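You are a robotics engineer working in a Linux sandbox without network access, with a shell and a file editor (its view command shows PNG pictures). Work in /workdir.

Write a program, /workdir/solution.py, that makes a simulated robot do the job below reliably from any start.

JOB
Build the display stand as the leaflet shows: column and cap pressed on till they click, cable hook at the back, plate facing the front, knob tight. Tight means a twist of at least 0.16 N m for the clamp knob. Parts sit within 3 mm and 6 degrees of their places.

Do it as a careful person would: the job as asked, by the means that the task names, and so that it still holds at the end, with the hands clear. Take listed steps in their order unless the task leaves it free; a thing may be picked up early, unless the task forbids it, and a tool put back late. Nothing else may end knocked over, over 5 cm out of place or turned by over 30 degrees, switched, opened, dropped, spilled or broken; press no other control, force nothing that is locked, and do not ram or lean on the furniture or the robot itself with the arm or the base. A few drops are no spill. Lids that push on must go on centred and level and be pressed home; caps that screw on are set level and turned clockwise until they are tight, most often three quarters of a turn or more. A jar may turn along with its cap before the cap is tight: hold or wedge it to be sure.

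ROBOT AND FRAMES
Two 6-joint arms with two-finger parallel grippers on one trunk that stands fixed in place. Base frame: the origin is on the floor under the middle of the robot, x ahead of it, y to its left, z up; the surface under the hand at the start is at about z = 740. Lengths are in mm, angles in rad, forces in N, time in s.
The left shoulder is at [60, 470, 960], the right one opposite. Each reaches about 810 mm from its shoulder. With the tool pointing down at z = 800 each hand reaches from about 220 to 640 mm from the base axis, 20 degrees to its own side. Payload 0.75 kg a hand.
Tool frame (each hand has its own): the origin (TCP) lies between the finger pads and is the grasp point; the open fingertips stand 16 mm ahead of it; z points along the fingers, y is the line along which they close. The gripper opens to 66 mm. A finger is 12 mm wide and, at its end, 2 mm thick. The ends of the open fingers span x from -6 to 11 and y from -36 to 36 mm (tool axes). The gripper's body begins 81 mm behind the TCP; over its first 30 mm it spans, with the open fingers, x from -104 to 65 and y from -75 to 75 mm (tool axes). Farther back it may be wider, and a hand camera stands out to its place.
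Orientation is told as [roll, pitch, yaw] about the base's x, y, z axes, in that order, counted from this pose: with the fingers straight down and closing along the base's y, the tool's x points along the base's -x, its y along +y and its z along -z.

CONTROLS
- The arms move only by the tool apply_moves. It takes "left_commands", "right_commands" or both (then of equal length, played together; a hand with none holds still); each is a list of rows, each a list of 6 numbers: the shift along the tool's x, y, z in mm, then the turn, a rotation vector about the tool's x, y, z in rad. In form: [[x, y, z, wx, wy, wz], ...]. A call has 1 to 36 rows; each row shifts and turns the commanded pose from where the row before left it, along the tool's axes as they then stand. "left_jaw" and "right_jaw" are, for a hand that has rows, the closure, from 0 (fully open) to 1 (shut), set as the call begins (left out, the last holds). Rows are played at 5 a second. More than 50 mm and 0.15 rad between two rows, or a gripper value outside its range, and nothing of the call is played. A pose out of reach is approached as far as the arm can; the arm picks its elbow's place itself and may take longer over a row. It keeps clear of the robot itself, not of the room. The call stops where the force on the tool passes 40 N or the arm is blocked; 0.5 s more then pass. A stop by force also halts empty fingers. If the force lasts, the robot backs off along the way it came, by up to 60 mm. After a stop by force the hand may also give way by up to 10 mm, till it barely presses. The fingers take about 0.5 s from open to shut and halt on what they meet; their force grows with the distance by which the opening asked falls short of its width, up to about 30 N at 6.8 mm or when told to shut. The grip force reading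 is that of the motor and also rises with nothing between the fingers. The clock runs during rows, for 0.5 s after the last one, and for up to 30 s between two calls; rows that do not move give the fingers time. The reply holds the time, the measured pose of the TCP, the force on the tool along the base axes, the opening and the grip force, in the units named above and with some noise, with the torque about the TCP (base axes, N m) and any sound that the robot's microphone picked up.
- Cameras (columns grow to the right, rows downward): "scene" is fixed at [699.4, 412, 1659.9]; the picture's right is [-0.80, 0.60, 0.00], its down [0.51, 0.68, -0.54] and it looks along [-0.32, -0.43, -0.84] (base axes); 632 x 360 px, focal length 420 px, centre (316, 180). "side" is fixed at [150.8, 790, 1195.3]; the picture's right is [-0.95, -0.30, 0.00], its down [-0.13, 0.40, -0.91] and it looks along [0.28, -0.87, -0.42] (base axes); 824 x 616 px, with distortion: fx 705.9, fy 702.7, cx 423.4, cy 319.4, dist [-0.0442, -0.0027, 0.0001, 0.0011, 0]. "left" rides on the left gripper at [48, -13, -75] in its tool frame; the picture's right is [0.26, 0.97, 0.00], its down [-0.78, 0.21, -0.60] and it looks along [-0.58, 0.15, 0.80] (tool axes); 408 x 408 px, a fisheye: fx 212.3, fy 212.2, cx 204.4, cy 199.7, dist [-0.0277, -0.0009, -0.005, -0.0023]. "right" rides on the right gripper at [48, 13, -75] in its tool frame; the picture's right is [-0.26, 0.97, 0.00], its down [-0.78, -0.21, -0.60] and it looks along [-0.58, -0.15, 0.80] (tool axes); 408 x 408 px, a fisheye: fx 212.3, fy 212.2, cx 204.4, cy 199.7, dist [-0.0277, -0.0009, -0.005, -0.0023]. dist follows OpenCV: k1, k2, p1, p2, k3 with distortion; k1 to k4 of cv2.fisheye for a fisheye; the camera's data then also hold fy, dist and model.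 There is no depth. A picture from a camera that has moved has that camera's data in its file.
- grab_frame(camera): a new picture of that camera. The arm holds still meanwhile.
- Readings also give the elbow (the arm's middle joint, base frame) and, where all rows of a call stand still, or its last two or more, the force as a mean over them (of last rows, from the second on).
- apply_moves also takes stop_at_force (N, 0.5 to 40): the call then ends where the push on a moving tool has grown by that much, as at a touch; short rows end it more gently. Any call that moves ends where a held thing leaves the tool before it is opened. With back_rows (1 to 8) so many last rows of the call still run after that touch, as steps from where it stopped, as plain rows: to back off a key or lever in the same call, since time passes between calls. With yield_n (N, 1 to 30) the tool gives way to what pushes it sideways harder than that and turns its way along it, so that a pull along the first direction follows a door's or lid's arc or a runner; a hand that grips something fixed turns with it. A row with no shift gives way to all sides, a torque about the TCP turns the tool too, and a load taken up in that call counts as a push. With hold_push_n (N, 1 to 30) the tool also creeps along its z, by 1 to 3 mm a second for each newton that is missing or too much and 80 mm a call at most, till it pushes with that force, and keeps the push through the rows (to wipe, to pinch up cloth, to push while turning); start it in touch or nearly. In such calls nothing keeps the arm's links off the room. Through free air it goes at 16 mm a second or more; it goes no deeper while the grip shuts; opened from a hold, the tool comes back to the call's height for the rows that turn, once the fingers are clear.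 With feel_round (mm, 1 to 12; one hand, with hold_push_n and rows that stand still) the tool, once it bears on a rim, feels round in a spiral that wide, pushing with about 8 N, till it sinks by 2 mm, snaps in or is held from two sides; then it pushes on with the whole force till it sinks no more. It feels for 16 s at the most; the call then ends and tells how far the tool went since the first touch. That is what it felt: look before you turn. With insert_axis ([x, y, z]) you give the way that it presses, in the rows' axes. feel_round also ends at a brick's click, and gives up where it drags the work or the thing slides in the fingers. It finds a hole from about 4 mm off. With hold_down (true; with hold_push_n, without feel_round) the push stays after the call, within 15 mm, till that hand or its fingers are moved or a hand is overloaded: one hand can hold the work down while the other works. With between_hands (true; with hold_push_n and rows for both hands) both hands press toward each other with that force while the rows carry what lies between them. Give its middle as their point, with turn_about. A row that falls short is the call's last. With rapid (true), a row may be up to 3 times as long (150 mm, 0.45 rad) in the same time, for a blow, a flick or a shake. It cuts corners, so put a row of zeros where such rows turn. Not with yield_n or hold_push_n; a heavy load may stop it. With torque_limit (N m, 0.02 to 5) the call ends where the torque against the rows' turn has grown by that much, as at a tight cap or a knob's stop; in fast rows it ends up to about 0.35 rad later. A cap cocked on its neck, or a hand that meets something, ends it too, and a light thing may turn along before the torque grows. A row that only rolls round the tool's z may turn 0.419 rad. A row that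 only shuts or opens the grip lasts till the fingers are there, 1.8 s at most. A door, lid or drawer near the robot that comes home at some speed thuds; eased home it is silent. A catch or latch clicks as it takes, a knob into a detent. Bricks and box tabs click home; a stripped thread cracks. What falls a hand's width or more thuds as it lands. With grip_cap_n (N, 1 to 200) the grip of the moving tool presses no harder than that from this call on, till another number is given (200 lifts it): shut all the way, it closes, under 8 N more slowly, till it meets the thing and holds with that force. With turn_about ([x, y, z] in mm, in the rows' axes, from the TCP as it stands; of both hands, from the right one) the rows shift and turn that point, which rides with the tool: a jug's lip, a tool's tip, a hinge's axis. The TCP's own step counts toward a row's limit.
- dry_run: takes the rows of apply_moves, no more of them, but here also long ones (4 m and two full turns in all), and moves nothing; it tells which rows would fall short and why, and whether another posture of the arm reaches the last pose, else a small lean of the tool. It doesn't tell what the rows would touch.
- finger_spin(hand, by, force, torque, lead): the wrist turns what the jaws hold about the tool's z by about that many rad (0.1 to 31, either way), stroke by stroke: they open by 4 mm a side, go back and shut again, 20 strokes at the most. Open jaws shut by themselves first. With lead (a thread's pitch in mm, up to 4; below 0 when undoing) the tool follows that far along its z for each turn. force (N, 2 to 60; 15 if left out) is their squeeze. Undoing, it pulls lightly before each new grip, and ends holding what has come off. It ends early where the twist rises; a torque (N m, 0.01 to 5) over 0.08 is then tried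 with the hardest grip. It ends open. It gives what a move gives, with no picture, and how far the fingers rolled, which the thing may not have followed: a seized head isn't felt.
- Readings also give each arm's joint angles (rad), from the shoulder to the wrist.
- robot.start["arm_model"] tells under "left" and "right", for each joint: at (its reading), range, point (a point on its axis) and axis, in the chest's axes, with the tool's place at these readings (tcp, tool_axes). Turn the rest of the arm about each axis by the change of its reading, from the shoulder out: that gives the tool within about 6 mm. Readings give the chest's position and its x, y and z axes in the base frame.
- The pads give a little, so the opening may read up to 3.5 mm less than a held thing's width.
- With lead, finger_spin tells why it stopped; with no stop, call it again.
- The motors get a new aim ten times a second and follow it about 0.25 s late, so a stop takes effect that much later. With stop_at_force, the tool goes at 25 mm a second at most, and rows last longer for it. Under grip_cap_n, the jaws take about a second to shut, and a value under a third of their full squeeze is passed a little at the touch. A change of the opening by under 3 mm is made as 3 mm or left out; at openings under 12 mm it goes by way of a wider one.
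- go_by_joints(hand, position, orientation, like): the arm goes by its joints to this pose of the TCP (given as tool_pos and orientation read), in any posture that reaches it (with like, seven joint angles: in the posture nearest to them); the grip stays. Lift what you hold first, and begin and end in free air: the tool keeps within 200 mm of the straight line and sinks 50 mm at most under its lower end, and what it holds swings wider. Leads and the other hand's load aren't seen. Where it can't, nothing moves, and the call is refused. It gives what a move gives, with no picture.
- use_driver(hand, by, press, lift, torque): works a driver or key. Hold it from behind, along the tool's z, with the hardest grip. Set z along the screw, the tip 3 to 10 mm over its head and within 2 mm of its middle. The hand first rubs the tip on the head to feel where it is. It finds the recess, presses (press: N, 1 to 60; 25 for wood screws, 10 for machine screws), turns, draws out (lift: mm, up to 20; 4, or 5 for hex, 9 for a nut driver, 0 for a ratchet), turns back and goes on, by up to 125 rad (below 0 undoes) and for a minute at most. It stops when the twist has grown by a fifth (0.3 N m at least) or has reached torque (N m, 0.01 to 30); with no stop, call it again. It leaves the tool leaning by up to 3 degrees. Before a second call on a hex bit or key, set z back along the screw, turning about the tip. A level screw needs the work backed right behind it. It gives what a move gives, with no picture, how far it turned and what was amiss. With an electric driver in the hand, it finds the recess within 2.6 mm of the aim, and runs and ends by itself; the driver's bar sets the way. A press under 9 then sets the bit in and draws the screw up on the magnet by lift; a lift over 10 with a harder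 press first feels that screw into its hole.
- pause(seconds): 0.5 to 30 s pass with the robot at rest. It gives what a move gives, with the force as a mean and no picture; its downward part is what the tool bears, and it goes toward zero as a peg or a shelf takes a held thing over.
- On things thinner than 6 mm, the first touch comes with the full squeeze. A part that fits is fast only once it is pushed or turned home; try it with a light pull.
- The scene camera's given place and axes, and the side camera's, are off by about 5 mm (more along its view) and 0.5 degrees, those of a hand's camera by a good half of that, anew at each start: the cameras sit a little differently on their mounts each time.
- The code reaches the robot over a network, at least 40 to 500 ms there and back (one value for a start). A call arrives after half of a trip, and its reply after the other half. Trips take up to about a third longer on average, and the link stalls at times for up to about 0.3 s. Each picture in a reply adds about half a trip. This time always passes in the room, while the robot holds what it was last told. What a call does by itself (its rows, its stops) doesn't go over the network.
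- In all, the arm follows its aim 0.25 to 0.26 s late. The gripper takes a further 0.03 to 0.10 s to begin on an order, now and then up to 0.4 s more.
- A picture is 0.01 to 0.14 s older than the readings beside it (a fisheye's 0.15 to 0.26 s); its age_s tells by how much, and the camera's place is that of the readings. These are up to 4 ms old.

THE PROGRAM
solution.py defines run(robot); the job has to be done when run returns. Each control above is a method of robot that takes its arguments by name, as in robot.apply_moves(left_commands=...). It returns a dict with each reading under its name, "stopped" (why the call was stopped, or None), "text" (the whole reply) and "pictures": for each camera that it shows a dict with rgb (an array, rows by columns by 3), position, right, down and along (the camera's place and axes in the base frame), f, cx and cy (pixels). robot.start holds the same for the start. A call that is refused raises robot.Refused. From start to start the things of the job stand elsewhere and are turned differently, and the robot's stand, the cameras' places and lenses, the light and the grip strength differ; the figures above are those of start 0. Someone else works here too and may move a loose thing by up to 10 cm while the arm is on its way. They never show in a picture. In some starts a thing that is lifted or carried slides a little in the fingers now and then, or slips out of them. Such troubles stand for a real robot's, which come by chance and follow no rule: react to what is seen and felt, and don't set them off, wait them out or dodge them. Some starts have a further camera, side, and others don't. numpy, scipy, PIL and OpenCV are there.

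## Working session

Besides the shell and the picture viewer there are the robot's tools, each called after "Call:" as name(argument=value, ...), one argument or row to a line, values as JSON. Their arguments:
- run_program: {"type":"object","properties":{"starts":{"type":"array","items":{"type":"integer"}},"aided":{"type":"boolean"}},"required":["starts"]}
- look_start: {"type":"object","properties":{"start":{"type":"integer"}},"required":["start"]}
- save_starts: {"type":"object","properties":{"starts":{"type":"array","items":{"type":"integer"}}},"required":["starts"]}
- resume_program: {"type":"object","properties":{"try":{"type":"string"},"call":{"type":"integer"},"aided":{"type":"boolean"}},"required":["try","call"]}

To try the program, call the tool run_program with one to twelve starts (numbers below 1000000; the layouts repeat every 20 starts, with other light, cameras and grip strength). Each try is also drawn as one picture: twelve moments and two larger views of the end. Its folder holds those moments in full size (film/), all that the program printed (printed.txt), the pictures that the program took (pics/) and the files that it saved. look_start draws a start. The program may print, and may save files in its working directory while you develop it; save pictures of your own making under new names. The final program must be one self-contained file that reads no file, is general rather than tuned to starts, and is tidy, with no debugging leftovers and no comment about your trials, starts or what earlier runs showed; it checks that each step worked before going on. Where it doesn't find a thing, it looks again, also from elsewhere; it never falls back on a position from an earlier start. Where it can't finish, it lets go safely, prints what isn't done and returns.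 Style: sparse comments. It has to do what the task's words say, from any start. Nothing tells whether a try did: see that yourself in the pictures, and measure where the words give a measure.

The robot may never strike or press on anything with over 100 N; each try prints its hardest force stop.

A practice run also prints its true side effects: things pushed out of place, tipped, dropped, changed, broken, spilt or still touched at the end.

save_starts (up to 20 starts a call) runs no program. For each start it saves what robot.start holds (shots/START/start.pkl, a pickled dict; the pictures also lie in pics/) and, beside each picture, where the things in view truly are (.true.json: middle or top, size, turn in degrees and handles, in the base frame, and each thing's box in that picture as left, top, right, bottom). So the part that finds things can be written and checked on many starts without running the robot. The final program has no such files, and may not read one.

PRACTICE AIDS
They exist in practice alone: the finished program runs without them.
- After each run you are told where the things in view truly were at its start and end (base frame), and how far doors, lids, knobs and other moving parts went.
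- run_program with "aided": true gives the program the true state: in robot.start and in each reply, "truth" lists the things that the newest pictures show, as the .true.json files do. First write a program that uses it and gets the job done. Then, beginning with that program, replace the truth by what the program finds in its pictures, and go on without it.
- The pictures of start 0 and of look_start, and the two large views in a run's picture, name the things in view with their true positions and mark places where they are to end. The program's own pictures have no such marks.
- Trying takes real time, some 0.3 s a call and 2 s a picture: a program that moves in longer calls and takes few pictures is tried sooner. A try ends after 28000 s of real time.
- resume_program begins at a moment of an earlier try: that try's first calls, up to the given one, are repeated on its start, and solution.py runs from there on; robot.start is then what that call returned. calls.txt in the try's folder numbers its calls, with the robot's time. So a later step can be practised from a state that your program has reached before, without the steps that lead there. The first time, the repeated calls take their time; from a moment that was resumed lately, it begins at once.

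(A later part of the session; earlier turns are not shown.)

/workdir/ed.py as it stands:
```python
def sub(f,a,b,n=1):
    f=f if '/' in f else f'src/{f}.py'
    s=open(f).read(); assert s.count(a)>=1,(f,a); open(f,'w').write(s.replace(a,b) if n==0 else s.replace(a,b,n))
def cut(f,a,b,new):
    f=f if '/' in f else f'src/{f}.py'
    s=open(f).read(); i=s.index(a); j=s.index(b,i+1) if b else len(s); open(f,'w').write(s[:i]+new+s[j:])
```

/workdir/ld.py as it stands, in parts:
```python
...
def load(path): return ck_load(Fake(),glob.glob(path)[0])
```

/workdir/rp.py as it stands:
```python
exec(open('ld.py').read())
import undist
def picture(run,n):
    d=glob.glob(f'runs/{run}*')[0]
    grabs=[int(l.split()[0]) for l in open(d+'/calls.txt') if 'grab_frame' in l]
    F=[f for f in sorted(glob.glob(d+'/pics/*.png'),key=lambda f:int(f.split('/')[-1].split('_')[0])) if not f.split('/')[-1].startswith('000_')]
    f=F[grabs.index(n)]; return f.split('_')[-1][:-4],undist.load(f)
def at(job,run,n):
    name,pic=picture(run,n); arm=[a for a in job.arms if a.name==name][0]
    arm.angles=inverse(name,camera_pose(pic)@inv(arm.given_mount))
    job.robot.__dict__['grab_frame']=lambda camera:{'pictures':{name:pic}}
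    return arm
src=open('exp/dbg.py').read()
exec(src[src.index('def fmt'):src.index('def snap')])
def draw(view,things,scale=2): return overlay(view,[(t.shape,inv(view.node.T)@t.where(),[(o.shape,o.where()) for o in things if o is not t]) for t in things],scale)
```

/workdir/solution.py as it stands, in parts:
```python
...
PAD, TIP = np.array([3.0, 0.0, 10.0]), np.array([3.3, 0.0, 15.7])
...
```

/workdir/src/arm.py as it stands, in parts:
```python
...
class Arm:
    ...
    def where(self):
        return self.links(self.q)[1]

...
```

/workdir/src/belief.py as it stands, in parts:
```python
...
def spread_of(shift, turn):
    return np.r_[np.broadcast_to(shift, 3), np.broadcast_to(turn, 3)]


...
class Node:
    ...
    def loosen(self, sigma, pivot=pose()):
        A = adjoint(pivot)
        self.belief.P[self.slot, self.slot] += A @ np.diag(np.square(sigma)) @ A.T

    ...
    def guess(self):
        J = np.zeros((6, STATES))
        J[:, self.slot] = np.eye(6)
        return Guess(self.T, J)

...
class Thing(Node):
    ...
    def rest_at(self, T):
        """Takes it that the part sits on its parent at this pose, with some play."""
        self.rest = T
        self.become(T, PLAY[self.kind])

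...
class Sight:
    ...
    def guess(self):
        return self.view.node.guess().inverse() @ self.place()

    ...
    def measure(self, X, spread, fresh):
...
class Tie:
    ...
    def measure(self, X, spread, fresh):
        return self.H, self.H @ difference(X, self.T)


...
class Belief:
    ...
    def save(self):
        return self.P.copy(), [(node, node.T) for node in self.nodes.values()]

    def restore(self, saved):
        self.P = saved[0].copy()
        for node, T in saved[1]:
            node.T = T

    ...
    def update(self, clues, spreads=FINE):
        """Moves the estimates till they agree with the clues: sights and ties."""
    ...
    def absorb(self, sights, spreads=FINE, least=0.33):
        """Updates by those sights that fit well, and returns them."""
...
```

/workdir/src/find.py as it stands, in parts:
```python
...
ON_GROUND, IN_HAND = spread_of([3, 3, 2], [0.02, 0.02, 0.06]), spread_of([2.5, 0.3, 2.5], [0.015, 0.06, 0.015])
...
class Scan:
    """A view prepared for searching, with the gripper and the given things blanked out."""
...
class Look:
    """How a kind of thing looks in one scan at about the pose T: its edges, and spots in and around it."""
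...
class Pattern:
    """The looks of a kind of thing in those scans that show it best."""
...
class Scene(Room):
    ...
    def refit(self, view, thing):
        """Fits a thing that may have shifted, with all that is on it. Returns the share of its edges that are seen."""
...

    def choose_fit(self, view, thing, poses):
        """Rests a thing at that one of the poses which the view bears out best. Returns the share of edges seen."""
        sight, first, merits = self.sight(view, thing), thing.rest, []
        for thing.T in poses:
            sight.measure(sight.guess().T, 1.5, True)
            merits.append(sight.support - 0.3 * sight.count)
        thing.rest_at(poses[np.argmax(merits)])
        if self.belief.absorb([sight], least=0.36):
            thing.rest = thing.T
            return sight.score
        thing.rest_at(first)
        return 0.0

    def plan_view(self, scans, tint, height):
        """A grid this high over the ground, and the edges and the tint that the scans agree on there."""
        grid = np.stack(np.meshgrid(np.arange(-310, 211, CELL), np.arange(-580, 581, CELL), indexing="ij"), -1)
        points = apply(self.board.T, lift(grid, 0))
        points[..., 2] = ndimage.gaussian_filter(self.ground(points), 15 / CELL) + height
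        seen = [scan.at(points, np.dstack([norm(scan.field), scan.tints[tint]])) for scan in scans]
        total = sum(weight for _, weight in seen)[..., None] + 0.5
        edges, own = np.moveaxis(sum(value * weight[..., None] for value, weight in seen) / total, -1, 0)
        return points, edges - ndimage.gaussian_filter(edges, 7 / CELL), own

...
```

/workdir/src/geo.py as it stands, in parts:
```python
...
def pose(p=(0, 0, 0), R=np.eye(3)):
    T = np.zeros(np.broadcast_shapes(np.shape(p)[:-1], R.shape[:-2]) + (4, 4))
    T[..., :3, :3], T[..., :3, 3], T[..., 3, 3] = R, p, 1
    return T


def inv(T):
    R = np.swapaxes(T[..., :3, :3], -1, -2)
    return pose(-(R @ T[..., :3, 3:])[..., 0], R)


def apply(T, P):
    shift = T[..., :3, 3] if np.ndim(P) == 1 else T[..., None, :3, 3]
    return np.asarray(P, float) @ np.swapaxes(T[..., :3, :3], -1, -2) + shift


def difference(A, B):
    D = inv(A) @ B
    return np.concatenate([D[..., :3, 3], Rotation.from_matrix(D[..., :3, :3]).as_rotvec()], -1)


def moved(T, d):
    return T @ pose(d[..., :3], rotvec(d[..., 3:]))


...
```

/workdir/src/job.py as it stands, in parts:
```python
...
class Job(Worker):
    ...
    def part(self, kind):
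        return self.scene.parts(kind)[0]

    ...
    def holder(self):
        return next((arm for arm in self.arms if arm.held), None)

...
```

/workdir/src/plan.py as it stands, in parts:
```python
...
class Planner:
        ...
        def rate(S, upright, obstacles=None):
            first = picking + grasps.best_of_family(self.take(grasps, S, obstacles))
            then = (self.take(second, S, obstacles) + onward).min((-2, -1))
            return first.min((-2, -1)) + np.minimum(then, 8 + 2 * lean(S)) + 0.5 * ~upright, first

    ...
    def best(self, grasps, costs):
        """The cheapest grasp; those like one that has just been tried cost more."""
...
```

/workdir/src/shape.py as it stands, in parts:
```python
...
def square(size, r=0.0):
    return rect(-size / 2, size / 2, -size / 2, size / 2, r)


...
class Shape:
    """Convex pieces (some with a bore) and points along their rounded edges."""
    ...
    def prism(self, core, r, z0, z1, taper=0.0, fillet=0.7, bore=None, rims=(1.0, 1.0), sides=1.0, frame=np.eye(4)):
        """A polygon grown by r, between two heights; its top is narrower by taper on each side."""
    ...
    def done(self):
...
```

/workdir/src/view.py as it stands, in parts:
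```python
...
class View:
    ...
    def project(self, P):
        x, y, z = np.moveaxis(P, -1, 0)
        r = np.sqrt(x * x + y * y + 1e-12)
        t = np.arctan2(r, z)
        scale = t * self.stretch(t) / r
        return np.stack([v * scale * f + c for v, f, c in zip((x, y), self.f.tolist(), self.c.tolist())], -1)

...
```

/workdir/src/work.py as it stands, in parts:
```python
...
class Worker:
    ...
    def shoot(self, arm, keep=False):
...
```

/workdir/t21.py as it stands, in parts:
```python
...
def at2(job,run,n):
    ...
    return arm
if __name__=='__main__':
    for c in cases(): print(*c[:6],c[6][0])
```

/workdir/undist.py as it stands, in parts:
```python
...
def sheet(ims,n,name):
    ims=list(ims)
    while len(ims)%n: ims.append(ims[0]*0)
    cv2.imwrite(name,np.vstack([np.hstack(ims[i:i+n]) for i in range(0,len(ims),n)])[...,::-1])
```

```bash
cd /workdir; python3 - <<'EOF'
from ed import *
cut('find','    def choose_fit','    def plan_view','''    def choose_fit(self, view, thing, poses):
        """Rests a thing at that one of the poses which the view bears out best. Returns whether it is seen at all."""
        sight, before, first, merits = self.sight(view, thing), self.belief.save(), thing.rest, []
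        for thing.T in poses:
            sight.measure(sight.guess().T, 1.5, True)
            merits.append(sight.support - 0.3 * sight.count)
        thing.rest_at(poses[np.argmax(merits)])
        if self.belief.absorb([sight], least=0.36):
            colour = Look(Scan(view), thing.kind, thing.where()).rate(thing.where()[None])[0, 1]
            if sight.score + colour > 0.95 + 0.2 * (thing.T[2, 3] > poses[0][2, 3] + 20):
                thing.rest = thing.T
                return True
        self.belief.restore(before)
        thing.rest = first
        return False

''')
EOF
grep -v " learn " runs/025_start7/printed.txt | awk -F'[][]' '$2>=329 && $2<=432 || /Trouble/' | cut -c1-200
```

```text
Trouble: the spacer slipped out of the fingers.
Trouble: the spacer is not on its post.
[329]     refit foot 0.86 moved [-0.1 0.3 0.0 0.1 -0.0 -0.0]
[329]     seen on post plate 0.65 (69.7,-0.2,39.4 y8.6 t3.8) true[421.0, -106.0, 916.0] y-139 t5 mine[ 421. -104.  915.]
[329] == cap real 3161 sim 774
[329]   reach left cap at (400.7,17.2,747.9 y-154.3 t0.1) tilt 53 q [ 0.88  0.74  1.83 -0.61 -0.42  0.38] true[402.0, 14.0, 757.0] y-65 t0 mine[401.  17. 757.]
[332]     refit cap 0.50 moved [0.2 1.8 0.2 -0.1 -0.0 -1.6]
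[334]     refit cap 0.51 moved [-0.5 1.5 -0.5 -0.4 -0.1 1.6]
[336]     settle 2.1 in 2 calls [-0.7 -2.0 0.1 0.4 -0.2 0.4]
[337]     settle 1.4 in 0 calls [1.7 -0.1 -0.2 0.1 0.4 -0.0]
[338]     grip 0 -> 35.7
[340]     refit cap 0.56 moved [-0.3 3.8 -4.9 -5.8 0.3 -0.1]
[340]   picked width 35.7 off [1.0 0.3 7.0 -0.1 5.9 0.3]
[340] == cap real 3251 sim 812
[340]   install cap left low 0 entry 6 tilt 58
[342]     refit cap 0.52 moved [-0.0 -0.1 0.0 -0.1 0.0 0.1]
[342]     refit foot 0.77 moved [-0.4 -0.2 -0.1 0.0 -0.0 -0.2]
[342]      on seat [2.5 -1.6 18.1 -0.6 0.1 0.2]
[345]     settle 1.3 in 3 calls [0.4 -0.3 1.4 0.3 -0.2 -0.1]
[347]     refit cap 0.60 moved [0.0 -0.3 0.0 -0.1 0.0 0.1]
[347]      on seat [-0.2 -1.6 1.1 0.1 0.0 0.0]
[349]     exert 10 d [0.4 0.4 1.5] F [-1.4, 1.4, 13.4]
[350]     exert 15 d [0.7 0.4 0.1] F [0.9, -1.1, 18.2]
[351]     exert 19 d [ 0.4 -0.1 -1.8] F [4.3, -3.8, 22.6]
[352]     exert 22 d [ 0.4 -0.2 -5.9] F [7.3, -7.3, 24.0]
[353]     exert 25 d [ 0.6 -0.3 -6.3] F [3.7, -4.1, 28.1]
[354]     exert 28 d [ 0.7 -0.5 -6.4] F [3.4, -2.9, 33.0]
[355]     exert 31 d [ 0.3  0.  -8.7] F [3.1, -0.9, 33.7]
[356]     exert 34 d [ -1.1   1.9 -22.1] F [1.8, -0.4, 33.5]
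[359]     grip 49 -> 49.5
[359]     withdraw left
[360] == cap real 3440 sim 853
[362]     refit foot 0.91 moved [0.4 -0.1 -0.1 0.0 -0.0 0.0]
[362]     seen on post cap 0.41 (-0.0,0.1,198.7 y0.2 t0.1) true[491.0, -52.0, 968.0] y-58 t17 mine[494. -52. 970.]
[362]   press_with_tips cap
[362]   reach right cap at (493.9,-52.2,960.6 y-146.9 t2.9) tilt 23 q [ 0.8   0.63  0.9  -0.13  1.25  0.22] true[491.0, -52.0, 968.0] y-58 t17 mine[494. -52. 970.]
[365]     refit foot 0.92 moved [0.1 0.2 0.1 -0.0 0.0 0.0]
[367]     refit foot 0.86 moved [0.4 0.1 0.2 -0.0 0.0 0.2]
[367]     settle 2.1 in 0 calls [-1.8 1.3 -0.6 0.1 0.1 0.3]
[369]     exert 10 d [ 1.  -1.1  2.1] F [-0.9, -2.1, 16.2]
[370]     exert 15 d [ 1.1 -1.2  2. ] F [-2.6, -4.1, 20.6]
[371]     exert 19 d [ 1.4 -1.3  2. ] F [-1.7, -0.5, 30.9]
[372]     exert 22 d [ 1.5 -1.2  2. ] F [-2.1, -1.9, 34.7]
[373]     exert 25 d [ 1.6 -1.2  1.8] F [-2.8, -3.1, 38.0]
[374]    >> stopped in row 2 (right hand): the force on the tool passed its limit at 41 N (the readings are from after the stop); the commanded pose is now the measured one
[374]     exert 28 d [ 3.9 -4.6  2.3] F [-3.3, -2.4, -1.2]
[375]     withdraw right
[376] == cap real 3549 sim 888
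[378]     refit foot 0.54 moved [-1.8 -0.7 0.1 0.2 -0.1 1.4]
[378]     seen on post cap 0.00 (-0.0,0.1,198.7 y0.2 t0.1) true[492.0, -52.0, 968.0] y-58 t17 mine[494. -50. 963.]
[381]     refit foot 0.64 moved [-4.6 -0.2 0.4 -0.2 -0.0 -2.0]
[381]     seen on post cap 0.00 (-0.0,0.1,198.7 y0.2 t0.1) true[492.0, -52.0, 968.0] y-58 t17 mine[498. -48. 949.]
[384]     refit foot 0.00 moved [0.0 0.0 0.0 -0.0 0.0 -0.0]
Trouble: the foot is not where it was.
[384]   find_again foot
[386]     refit foot 0.43 moved [9.3 -7.4 7.6 -2.0 0.7 4.8]
[386] == cap real 3659 sim 925
[388]     refit foot 0.00 moved [0.0 0.0 0.0 0.0 -0.0 0.0]
Trouble: the foot is not where it was.
[388]   find_again foot
Trouble: the foot cannot be looked at.
[388] == cap real 3683 sim 933
[390]     refit foot 0.00 moved [0.0 0.0 0.0 0.0 -0.0 0.0]
Trouble: the foot is not where it was.
[390]   find_again foot
[393]     refit foot 0.00 moved [0.0 0.0 0.0 -0.0 -0.0 0.0]
[395]     anchor True
[397]     anchor True
[399]     anchor True
[401]     anchor True
[403]     anchor True
[405]     anchor True
[407]     anchor True
[409]     anchor True
[411]     anchor True
[413]     anchor True
[415]     anchor True
[417]     anchor True
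[417]   find ['foot'] 12 views; missing []
[417] == cap real 3870 sim 998
[419]     refit foot 0.92 moved [-0.2 -0.0 0.1 -0.0 0.1 0.0]
[419]     seen on post cap 0.00 (-0.0,0.1,198.7 y0.2 t0.1) true[492.0, -52.0, 968.0] y-58 t17 mine[494. -52. 970.]
[421]     refit foot 0.85 moved [0.2 0.4 0.1 -0.0 0.0 -0.1]
[421]     seen on post cap 0.41 (-0.1,-0.4,193.8 y0.0 t0.4) true[492.0, -52.0, 968.0] y-58 t17 mine[494. -52. 965.]
[421]   press_with_tips cap
[421]   reach left cap at (494.1,-51.9,955.9 y-147.2 t0.6) tilt 41 q [ 0.88  0.72  0.88  0.08  0.81 -0.18] true[492.0, -52.0, 968.0] y-58 t17 mine[494. -52. 965.]
[424]     refit foot 0.90 moved [-0.3 -0.3 0.0 -0.0 0.0 0.0]
[426]     refit foot 0.81 moved [0.1 -0.6 -0.0 -0.0 0.0 0.1]
[426]     settle 2.5 in 0 calls [1.4 2.1 1.8 -0.1 0.6 0.5]
[428]    >> heard: snap
[428]     exert 10 d [2.1 1.5 3.1] F [-5.0, 8.0, 16.1]
[429]     withdraw left
[430] == cap real 4024 sim 1038
[432]     refit foot 0.88 moved [0.0 0.3 -0.0 -0.0 -0.0 -0.3]
[432]     seen on post cap 0.55 (0.1,-0.0,193.9 y0.3 t0.4) true[494.0, -57.0, 963.0] y-58 t0 mine[494. -52. 965.]
[432] == knob real 4035 sim 1041
[432]   reach right knob at (521.2,-409.1,747.7 y-167.7 t1.6) tilt 2 q [ 0.14  0.68  1.56 -0.05  0.96 -0.08] true[517.0, -413.0, 756.0] y-269 t0 mine[ 521. -409.  756.]
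```

```bash
cd /workdir; cat show.py; python3 show.py 025_start7 336 340 342 346 350 362; for s in 13 14 16 5; do echo == $s; grep -v " learn " runs/025_start$s/printed.txt | awk '/== cap/{f=1} /The cap is on/{f=0} f' | head -48 | cut -c1-160 | grep -v "refit foot"; done
```

```text
import sys,glob,cv2,numpy as np
from undist import sheet
d=sorted(glob.glob(f'runs/{sys.argv[1]}*'))[0]; F=sorted(glob.glob(d+'/v*.jpg'))
if len(sys.argv)==2: print(' '.join(f.split('/')[-1][1:-4] for f in F)); sys.exit()
ims=[]
for a in sys.argv[2:]:
    f=[x for x in F if x.split('/')[-1].startswith('v%04d'%int(a))][0]; im=cv2.imread(f)[...,::-1].copy()
    cv2.putText(im,f.split('/')[-1][1:-4],(5,20),0,0.6,(255,255,0),2); ims.append(im)
n=1 if len(ims)==1 else 2 if len(ims)<=4 else 3
if len(ims)>2: ims=[cv2.resize(i,None,fx=.8 if n==2 else .6,fy=.8 if n==2 else .6,interpolation=cv2.INTER_AREA) for i in ims]
sheet(ims,n,'pics/a.png')
== 13
[332] == cap real 3385 sim 797
[332]   reach left cap at (414.9,126.3,747.9 y-169.9 t0.0) tilt 37 q [ 1.03  0.69  1.74 -1.04  0.74  1.93] true[408.0, 123.0, 757.0] y-260 t0 mine[415. 126. 757
[335]     refit cap 0.87 moved [-0.8 0.1 0.0 0.0 -0.0 0.3]
[337]     refit cap 0.79 moved [-0.2 -0.2 -0.0 -0.0 0.0 0.0]
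[337]     settle 1.7 in 0 calls [1.4 1.3 0.4 -0.2 0.0 0.1]
[338]     settle 0.9 in 0 calls [-0.6 -0.1 0.6 -0.0 -0.1 0.1]
[339]     grip 0 -> 35.9
[341]     refit cap 0.58 moved [-0.3 0.1 0.0 0.1 -0.2 -0.1]
[341]   picked width 35.9 off [0.3 -0.1 -0.3 0.2 0.2 0.1]
[341] == cap real 3463 sim 832
[341]   install cap left low 0 entry 6 tilt 37
[343]     refit cap 0.68 moved [1.5 -0.0 -5.7 0.1 3.2 -0.2]
[343]      on seat [0.3 1.8 15.0 -0.3 2.8 -0.3]
[346]     settle 2.4 in 3 calls [2.5 -0.4 0.3 -0.1 0.8 0.1]
[347]     feel
[348]    >> the left tool went since the first touch: [-1.9, 2.9, -5.2]
[349]     refit cap 0.74 moved [0.4 0.0 0.2 0.1 -1.6 0.0]
[349]      on seat [1.3 0.0 -2.0 -0.0 0.4 -0.3]
[351]    >> heard: snap
[351]     exert 10 d [ 1.5 -0.  -3.5] F [-3.6, 0.6, 16.6]
[354]     grip 50 -> 49.9
[354]     withdraw left
[355] == cap real 3785 sim 879
[357]     seen on post cap 0.00 (0.0,0.0,194.0 y0.0 t0.0) true[390.0, -108.0, 963.0] y15 t0 mine[ 396. -103.  972.]
[360]     seen on post cap 0.00 (0.0,0.0,194.0 y0.0 t0.0) true[390.0, -108.0, 963.0] y15 t0 mine[ 396. -107.  987.]
[362]     seen on post cap 0.00 (0.0,0.0,194.0 y0.0 t0.0) true[390.0, -108.0, 963.0] y15 t0 mine[ 389.  -99. 1038.]
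Trouble: the cap is not on its post.
[362] == cap real 3849 sim 901
[362]   seek cap
[362] == cap real 3849 sim 901
Trouble: the foot is not where it was.
[364]   find_again foot
[369]     anchor True
[371]     anchor True
[373]     anchor True
[375]     anchor True
[377]     anchor True
[379]     anchor True
[381]     anchor True
[383]     anchor True
[385]     anchor True
[387]     anchor True
== 14
[386] == cap real 3321 sim 829
[386]   reach left cap at (445.9,160.9,747.8 y-103.3 t0.0) tilt 0 q [0.66 0.75 1.43 0.03 0.95 0.42] true[448.0, 160.0, 757.0] y77 t0 mine[446. 161. 757.]
[389]     refit cap 0.92 moved [0.4 0.3 0.2 0.0 0.0 -0.1]
[391]     refit cap 0.91 moved [-0.3 -0.8 0.0 -0.0 0.0 0.0]
[392]     settle 0.8 in 1 calls [0.1 -0.4 1.4 -0.1 -0.1 0.0]
[394]     settle 0.4 in 1 calls [0.4 -0.0 0.2 0.3 0.1 0.1]
[395]     grip 0 -> 35.9
[397]     refit cap 0.87 moved [-0.0 0.0 0.0 -1.7 0.1 0.1]
[397]   picked width 35.9 off [-0.7 -0.0 -0.2 -0.1 1.7 -0.2]
[397] == cap real 3404 sim 861
[397]   put (443.1,100.5,748.0 y-135.0 t0.0)
[399]     refit cap 0.88 moved [-0.0 -0.1 0.0 -0.5 0.0 0.0]
[400]     settle 0.6 in 0 calls [-0.5 0.3 -0.0 -0.1 -0.1 0.2]
[403]     grip 50 -> 49.8
[403]     withdraw left
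[404] == cap real 3449 sim 876
[404]   reach right cap at (443.4,100.4,748.0 y-135.1 t0.0) tilt 30 q [ 1.    1.14  0.71 -0.11  0.78  0.31] true[444.0, 99.0, 801.0] y45 t1 mine[443. 100. 757.]
[407]     refit cap 0.88 moved [0.6 0.8 -0.1 -0.0 0.0 -0.1]
[409]     refit cap 0.83 moved [-0.8 0.1 0.1 0.0 -0.1 0.0]
[410]     settle 0.9 in 1 calls [1.0 -0.0 1.3 0.2 0.1 -0.2]
[411]     settle 1.0 in 0 calls [-0.5 -0.8 0.1 0.3 0.2 0.2]
[412]     grip 0 -> 35.9
[414]     refit cap 0.68 moved [0.2 -0.1 0.3 -0.1 -1.5 0.1]
[414]   picked width 35.9 off [1.6 0.1 -0.7 -0.2 1.7 -0.0]
[414] == cap real 3504 sim 898
[414]   install cap right low 0 entry 6 tilt 32
[416]     refit cap 0.71 moved [0.3 -0.0 0.2 -0.1 -0.5 0.2]
[416]      on seat [3.8 -1.7 25.3 -1.0 0.0 0.3]
[417]     settle 0.9 in 1 calls [0.9 0.2 -0.2 -0.4 -0.0 -0.1]
[419]     refit cap 0.74 moved [0.3 -0.0 0.2 -0.1 -0.4 0.1]
[419]      on seat [-0.0 -0.3 2.3 0.0 -0.2 0.1]
[421]     exert 10 d [-0.2  0.6 -0.4] F [1.9, 1.1, 11.7]
[422]     exert 15 d [-0.3  0.4 -0.9] F [-1.0, 0.4, 18.6]
[423]     exert 19 d [-0.3  0.4 -1.3] F [-0.6, 0.0, 21.8]
[424]     exert 22 d [-0.2  0.6 -1.6] F [-2.8, -0.4, 25.7]
[425]    >> heard: snap
[425]     exert 25 d [-0.1  0.7 -2.6] F [0.8, -0.1, 28.3]
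[428]     grip 50 -> 50.0
[428]     withdraw right
[429] == cap real 3657 sim 925
[431]     seen on post cap 0.61 (0.1,0.2,193.7 y-0.5 t0.1) true[504.0, -161.0, 963.0] y30 t0 mine[ 503. -160.  965.]
== 16
[266] == cap real 2565 sim 579
[266]   reach right cap at (341.8,128.9,748.0 y179.6 t0.1) tilt 30 q [ 1.06  1.06  0.89  0.36  0.72 -0.72] true[345.0, 130.0, 757.0] y-180 t0 mine[342. 129. 757
[268]     refit cap 0.85 moved [0.1 0.2 -0.1 -0.0 -0.0 0.0]
[270]     refit cap 0.81 moved [0.2 0.1 -0.0 -0.0 -0.0 0.1]
[271]     settle 1.4 in 1 calls [1.6 -0.4 0.9 0.1 0.8 -0.1]
[272]     settle 0.4 in 0 calls [-0.0 -0.4 0.1 0.2 0.0 0.2]
[273]     grip 0 -> 35.8
[275]     refit cap 0.71 moved [0.0 -0.5 0.7 1.9 -0.2 0.7]
[275]   picked width 35.8 off [-0.5 0.1 -0.2 -0.6 2.0 -0.6]
[275] == cap real 2644 sim 613
[275]   install cap right low 0 entry 6 tilt 32
[277]     refit cap 0.62 moved [0.0 0.1 0.1 -0.1 -0.1 0.4]
[277]      on seat [0.9 1.0 29.5 -1.2 -0.2 0.2]
[280]     settle 1.0 in 3 calls [-0.9 0.6 -1.0 -0.1 -0.3 0.1]
[281]     feel
[282]    >> the right tool went since the first touch: [-0.9, -1.6, -4.1]
[283]     refit cap 0.72 moved [0.2 0.2 0.0 -1.1 -0.8 0.3]
[283]      on seat [0.3 0.3 0.6 -3.3 -0.3 1.2]
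[285]     exert 10 d [-0.   0.4 -1.2] F [-2.0, -4.9, 18.7]
[286]    >> heard: snap
[286]     exert 15 d [ 0.2  0.6 -2.1] F [-1.0, -3.8, 25.4]
[289]     grip 50 -> 50.0
[289]     withdraw right
[290] == cap real 2899 sim 658
[292]     seen on post cap 0.58 (-0.1,0.1,193.9 y-0.7 t0.4) true[368.0, -104.0, 963.0] y-216 t0 mine[ 363. -107.  965.]
== 5
[282] == cap real 2858 sim 676
[282]   reach left cap at (353.6,167.6,747.3 y-132.6 t1.8) tilt 30 q [ 0.57  0.63  1.79  0.64  0.91 -2.25] true[354.0, 167.0, 757.0] y-223 t0 mine[353. 168. 756
[285]     refit cap 0.87 moved [-0.3 -0.3 0.5 -1.7 -0.2 -0.0]
[287]     refit cap 0.84 moved [-0.3 0.1 0.1 -0.1 -0.0 -0.1]
[287]     settle 1.0 in 0 calls [-1.1 -0.5 -0.6 0.0 -0.2 0.3]
[290]     settle 0.7 in 2 calls [-0.8 0.2 -0.7 0.4 -0.4 0.4]
[291]     grip 0 -> 35.9
[293]     refit cap 0.64 moved [0.8 -0.1 -0.2 -0.4 -2.1 -0.3]
[293]   picked width 35.9 off [0.3 -0.1 1.1 0.4 -1.8 -0.0]
[293] == cap real 2952 sim 715
[293]   install cap left low 0 entry 6 tilt 28
[295]     refit cap 0.60 moved [0.1 -0.0 -0.0 -0.1 -0.1 -0.1]
[295]      on seat [-0.7 3.4 16.6 0.5 0.6 0.2]
[298]     settle 1.7 in 3 calls [0.3 1.6 0.8 -0.2 0.2 -0.1]
[299]     feel
[300]    >> the left tool went since the first touch: [-0.8, 0.3, -5.2]
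[300]    >> stopped in row 2 (left hand): it sank and bears again, or is held from two sides; the commanded pose is now the measured one
[301]     refit cap 0.72 moved [0.0 -0.0 0.3 -0.1 1.0 -0.1]
[301]      on seat [-0.1 -0.0 -1.4 0.0 -0.6 -0.1]
[303]     exert 10 d [ 0.5  0.3 -1.2] F [-1.3, 2.9, 9.1]
[304]    >> heard: snap
[304]     exert 15 d [ 0.5  0.2 -2.5] F [1.4, -3.0, 17.4]
[307]     grip 50 -> 49.9
[307]     withdraw left
[308] == cap real 3181 sim 755
[310]     seen on post cap 0.64 (-0.1,0.2,193.8 y0.4 t0.2) true[354.0, -91.0, 963.0] y-148 t0 mine[353. -90. 965.]Traceback (most recent call last):
  File "/workdir/show.py", line 7, in <module>
    f=[x for x in F if x.split('/')[-1].startswith('v%04d'%int(a))][0]; im=cv2.imread(f)[...,::-1].copy()
      ~~~~~~~~~~~~~~~~~~~~~~~~~~~~~~~~~~~~~~~~~~~~~~~~~~~~~~~~~~~~~^^^
IndexError: list index out of range
```

```bash
cd /workdir; python3 show.py 025_start7 332 334 340 342 347 362
```

```text
(no output)
```

View /workdir/pics/a.png

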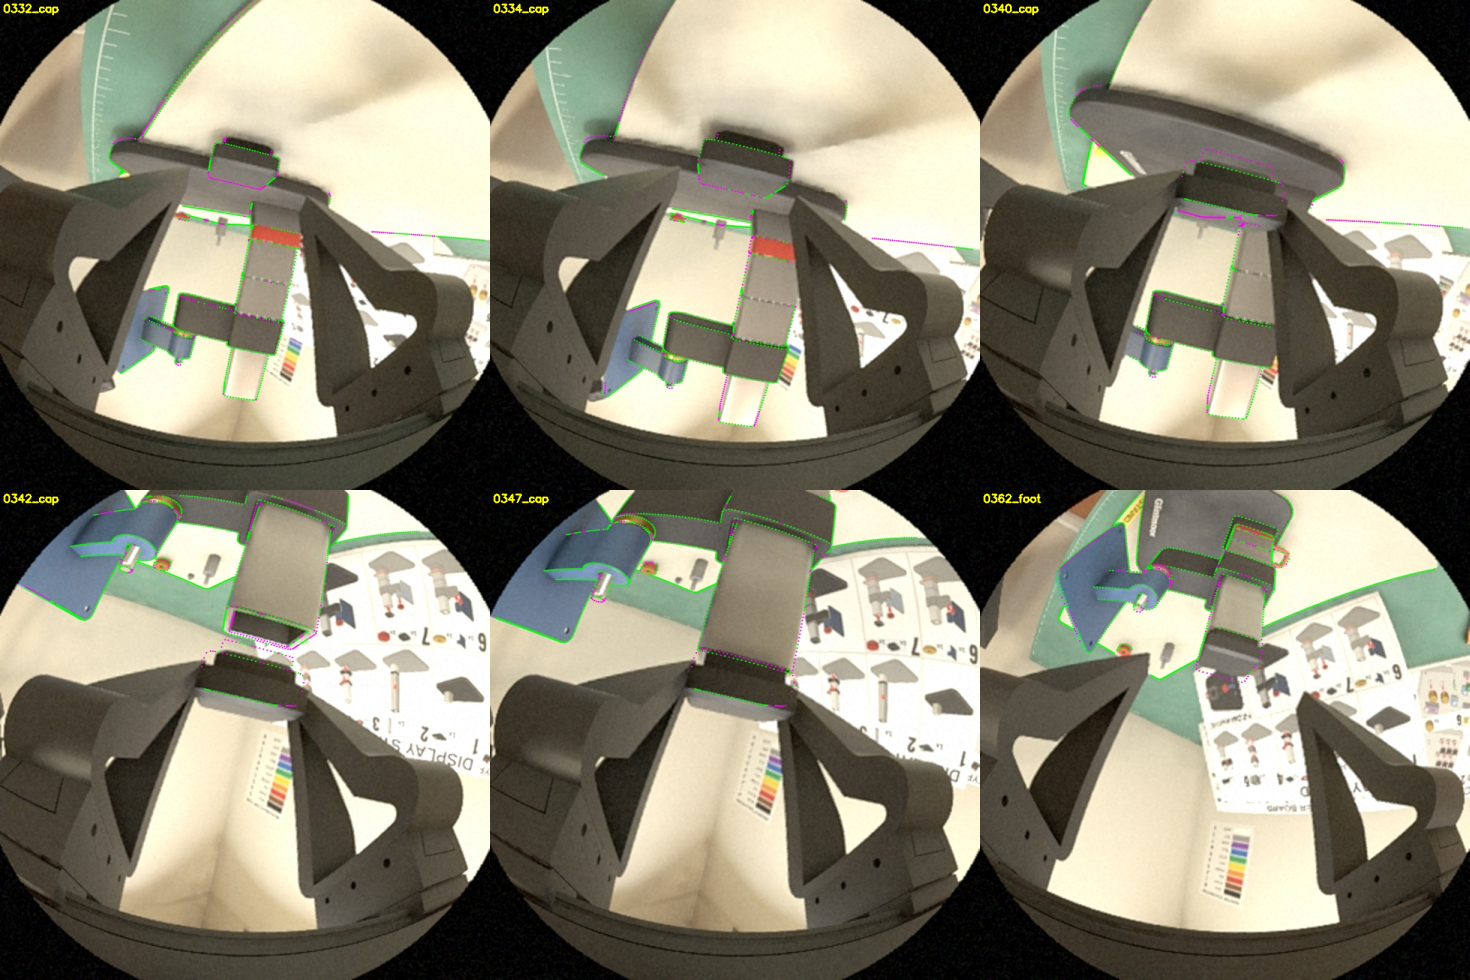

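```bash
cd /workdir; cat > t24.py <<'EOF'
exec(open('t21.py').read().replace("if __name__=='__main__'","if 0"))
run='025_start7'
job=load(f'runs/{run}/ck_0340_cap.pkl')
for a in job.arms: a.calibrated=True; a.adrift=False
arm=job.holder(); cap=arm.held; T1=cap.T.copy()
T0=moved(T1,-np.array([-0.3,3.8,-4.9,-5.8/57.3,0.3/57.3,0]))
ims=[]
for n in (340,342,347):
    at2(job,run,n); view=job.shoot(arm); scan=Scan(view)
    job.belief.absorb([job.scene.sight(view,t) for t in job.scene.things if t is not cap])
    for T in (T1,T0):
        sv=job.belief.save(); cap.T=T; cap.loosen(0.5*IN_HAND,inv(T)@pose(PAD))
        s=job.scene.sight(view,cap); job.belief.update([s])
        print(n,f'score {s.score:.2f} count {s.count:.0f} merit {s.support-0.2*s.count:.1f}',Pattern([scan],'cap',cap.where()).rate(cap.where()[None]),f6(difference(T,cap.T)))
        ims.append(draw(view,[cap],4)[350:850,500:1150]); job.belief.restore(sv)
    sv=job.belief.save(); print(job.scene.refit(view,cap),f6(difference(T0,cap.T))); job.belief.restore(sv)
sheet(ims,2,'pics/a.png')
EOF
python3 t24.py
```

```text
340 score 0.55 count 92 merit 33.8 [[0.35 0.85 0.31]] [-0.0 -0.6 0.1 -0.2 0.0 0.1]
340 score 0.23 count 96 merit 3.3 [[0.13 0.78 0.43]] [-0.1 -0.1 1.1 0.5 0.1 -0.0]
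0.5500589403281048 [-0.3 2.8 -5.2 -5.9 0.3 0.1]
342 score 0.52 count 92 merit 31.2 [[0.37 0.75 0.63]] [-0.0 -0.0 0.0 -0.2 0.0 0.1]
342 score 0.54 count 96 merit 34.1 [[0.33 0.55 0.81]] [-0.0 0.1 1.4 1.3 0.1 -0.2]
0.5868684387911219 [-0.4 15.2 -8.7 0.1 0.5 -0.5]
347 score 0.61 count 77 merit 33.3 [[0.31 0.81 0.38]] [-0.0 -0.6 0.1 -0.3 0.1 0.1]
347 score 0.58 count 98 merit 39.1 [[0.34 0.6  0.64]] [0.1 -1.3 1.6 0.6 0.0 -0.3]
0.6102118893073615 [-0.3 2.8 -5.2 -6.0 0.4 0.0]
```

View /workdir/pics/a.png

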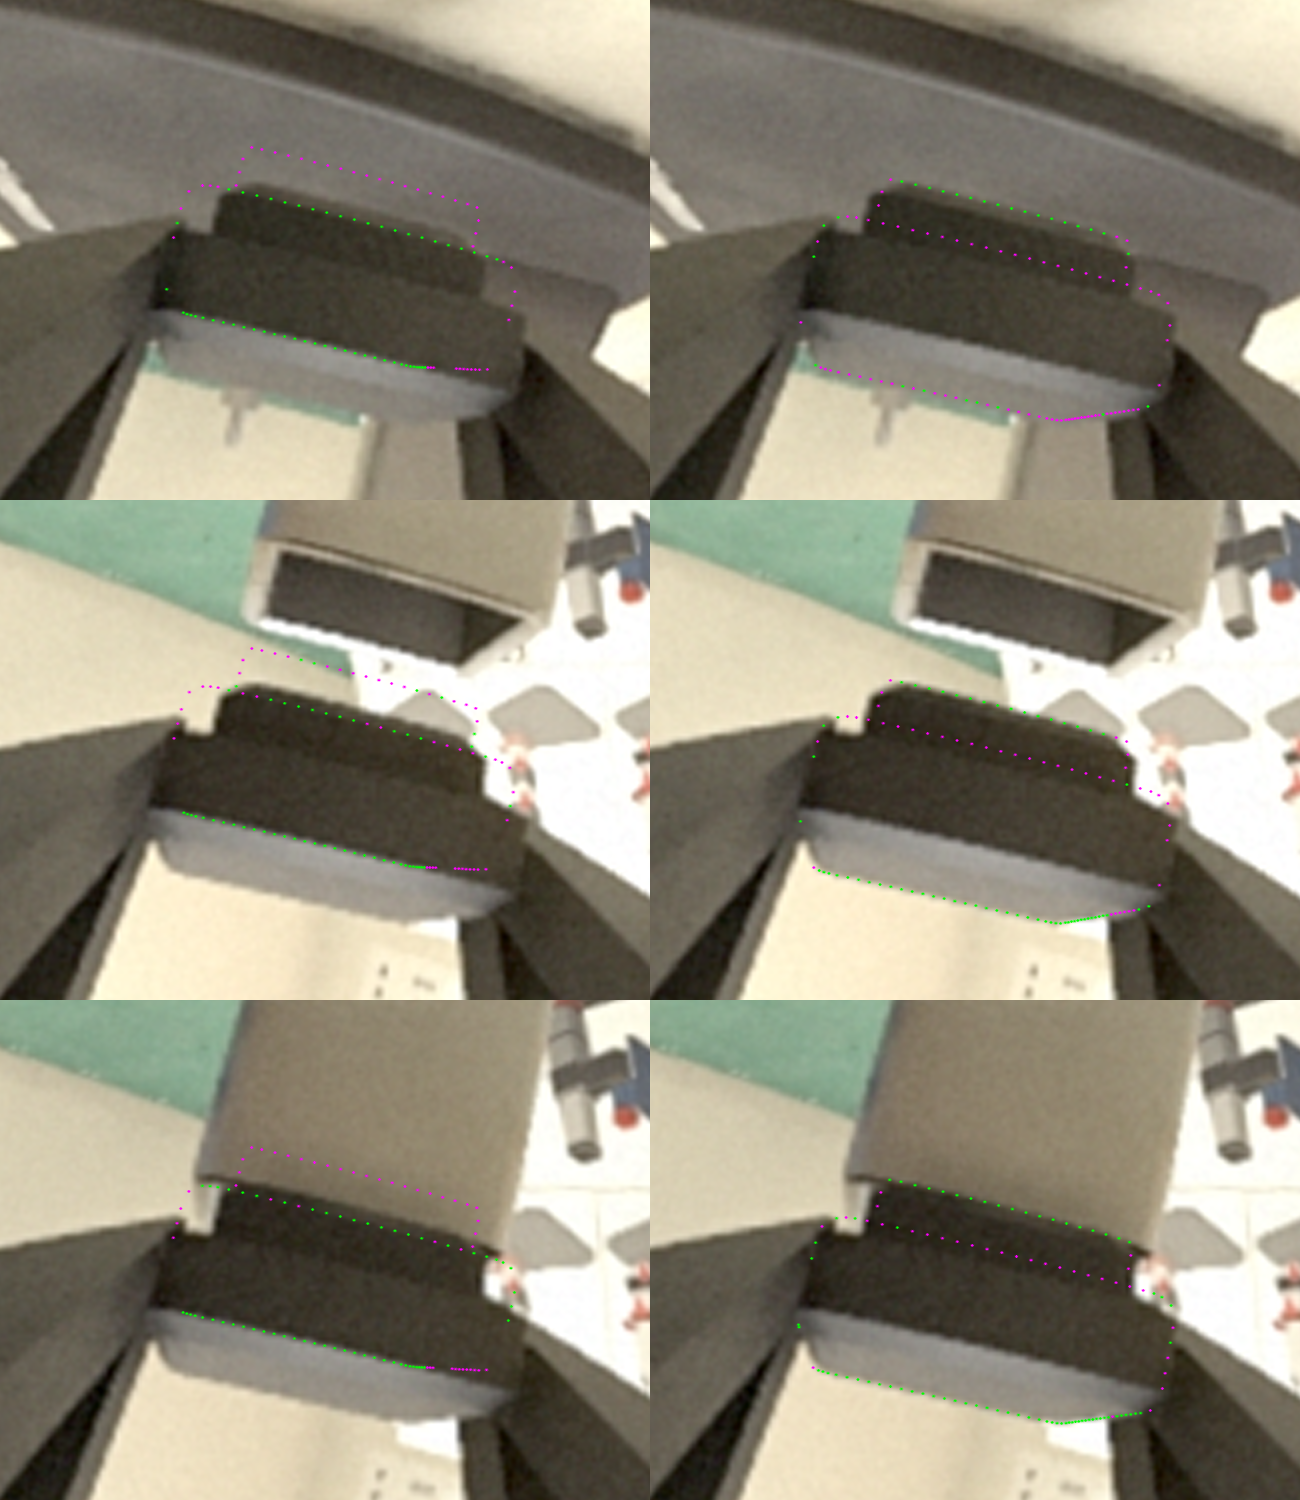

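```bash
cd /workdir; cat > t25.py <<'EOF'
exec(open('t21.py').read().replace("if __name__=='__main__'","if 0"))
C=[('7',329,(332,334)),('7',340,(340,342)),('13',332,(335,337)),('13',341,(341,343)),('14',386,(389,391)),('14',397,(397,399)),('14',404,(407,409)),('14',414,(414,416)),('16',266,(268,270)),('16',275,(275,277)),('5',282,(285,287)),('5',293,(293,295))]
S=[]
for r,c,ns in C:
    run='025_start'+r
    for n in ns:
        job=load(f'runs/{run}/ck_{c:04d}_cap.pkl')
        for a in job.arms: a.calibrated=True; a.adrift=False
        cap=job.part('cap'); arm=at2(job,run,n)
        if not cap.parent: arm.width=49.
        if (r,c)==('7',340): cap.T=moved(cap.T,-np.array([-0.3,3.8,-4.9,-5.8/57.3,0.3/57.3,0]))
        view=job.shoot(arm); view.screens=[]
        job.belief.absorb([job.scene.sight(view,t) for t in job.scene.things if t is not cap])
        if (r,c)!=('7',340): job.scene.refit(view,cap)
        cap.loosen(spread_of(1,0.02))
        S.append((job,view,cap,job.belief.save(),f'{r}-{n}'))
def model(pw=27,pl=6,ch=0,bw=37,br=3.7,H=18,f=2.0,pr=1,fb=2.0):
    s=Shape()
    if ch:
        s.prism(square(pw-2*ch,pr),pr,0,ch,taper=-ch,fillet=0.1,rims=(0.5,0),sides=0); s.prism(square(pw,pr),pr,ch,pl,rims=(0,0))
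    else: s.prism(square(pw,pr),pr,0,pl,rims=(0.5,0))
    s.prism(square(bw,br),br,pl,H-3,fillet=fb,rims=(1,0)); s.prism(square(bw,br),br,H-3.01,H,fillet=f,rims=(0,1),sides=0)
    return s.done()
def rate(show=False,**k):
    sh=model(**k); tot=0; sc=[]; ims=[]
    for job,view,cap,sv,tag in S:
        job.belief.restore(sv); cap.shape=sh; s=job.scene.sight(view,cap); job.belief.update([s]); tot+=s.support-0.3*s.count; sc.append(s.score)
        if show:
            uv=(view.project(apply(inv(view.node.T)@cap.where(),sh.centre))*3).astype(int); im=np.pad(draw(view,[cap],3),((200,200),(200,200),(0,0)))[uv[1]+80:uv[1]+320,uv[0]+20:uv[0]+380].copy(); cv2.putText(im,tag,(5,15),0,.5,(255,255,0)); ims.append(im)
    if show: sheet(ims,4,'pics/a.png')
    return tot,np.mean(sc)
best=dict(pw=27,pl=6,ch=0,bw=37,br=3.7,H=18,f=2.0,fb=2.0); print(rate(**best))
best.update(f=1.55,fb=0.7,pl=8); b=rate(**best); print(b)
for rep in range(2):
  for k,vs in dict(pl=(6,7,7.5,8,8.5,9),ch=(0,1,1.5,2),pw=(26,27,28,29),bw=(36,36.5,37,37.5),H=(17,17.5,18,18.5),br=(3,3.7,4.5),f=(0.8,1.2,1.55,2.2),fb=(0.3,0.7,1.2,1.55)).items():
    R=[rate(**{**best,k:v}) for v in vs]; best[k]=vs[np.argmax([r[0] for r in R])]; print(k,[(v,round(r[0]),round(r[1],2)) for v,r in zip(vs,R)],flush=True)
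print(best,rate(True,**best))
EOF
time python3 t25.py
```

```text
(np.float64(998.7400934352139), np.float64(0.7248557820253841))
(np.float64(955.7342005279952), np.float64(0.600974208783536))
pl [(6, 936, np.float64(0.6)), (7, 968, np.float64(0.61)), (7.5, 972, np.float64(0.61)), (8, 956, np.float64(0.6)), (8.5, 960, np.float64(0.6)), (9, 1015, np.float64(0.62))]
ch [(0, 1015, np.float64(0.62)), (1, 1015, np.float64(0.63)), (1.5, 999, np.float64(0.62)), (2, 1003, np.float64(0.62))]
pw [(26, 1005, np.float64(0.62)), (27, 1015, np.float64(0.62)), (28, 1034, np.float64(0.63)), (29, 1021, np.float64(0.62))]
bw [(36, 800, np.float64(0.56)), (36.5, 947, np.float64(0.61)), (37, 1034, np.float64(0.63)), (37.5, 1022, np.float64(0.63))]
H [(17, 973, np.float64(0.61)), (17.5, 1093, np.float64(0.65)), (18, 1034, np.float64(0.63)), (18.5, 962, np.float64(0.6))]
br [(3, 1066, np.float64(0.64)), (3.7, 1093, np.float64(0.65)), (4.5, 1073, np.float64(0.64))]
f [(0.8, 1106, np.float64(0.65)), (1.2, 1103, np.float64(0.65)), (1.55, 1093, np.float64(0.65)), (2.2, 875, np.float64(0.66))]
fb [(0.3, 1110, np.float64(0.65)), (0.7, 1106, np.float64(0.65)), (1.2, 1070, np.float64(0.65)), (1.55, 1049, np.float64(0.64))]
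pl [(6, 962, np.float64(0.61)), (7, 1008, np.float64(0.62)), (7.5, 986, np.float64(0.61)), (8, 977, np.float64(0.61)), (8.5, 1033, np.float64(0.63)), (9, 1110, np.float64(0.65))]
ch [(0, 1110, np.float64(0.65)), (1, 1088, np.float64(0.65)), (1.5, 1074, np.float64(0.64)), (2, 1068, np.float64(0.64))]
pw [(26, 1028, np.float64(0.63)), (27, 1067, np.float64(0.64)), (28, 1110, np.float64(0.65)), (29, 1056, np.float64(0.64))]
bw [(36, 932, np.float64(0.6)), (36.5, 1023, np.float64(0.63)), (37, 1110, np.float64(0.65)), (37.5, 1066, np.float64(0.64))]
H [(17, 1105, np.float64(0.65)), (17.5, 1110, np.float64(0.65)), (18, 998, np.float64(0.61)), (18.5, 937, np.float64(0.59))]
br [(3, 1091, np.float64(0.65)), (3.7, 1110, np.float64(0.65)), (4.5, 1090, np.float64(0.64))]
f [(0.8, 1110, np.float64(0.65)), (1.2, 1108, np.float64(0.65)), (1.55, 1114, np.float64(0.66)), (2.2, 909, np.float64(0.67))]
fb [(0.3, 1114, np.float64(0.66)), (0.7, 1093, np.float64(0.65)), (1.2, 1040, np.float64(0.63)), (1.55, 1010, np.float64(0.63))]
{'pw': 28, 'pl': 9, 'ch': 0, 'bw': 37, 'br': 3.7, 'H': 17.5, 'f': 1.55, 'fb': 0.3} (np.float64(1114.0526491022629), np.float64(0.6551995988565039))
real	1m12.003s
user	1m11.775s
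sys	0m0.604s
```

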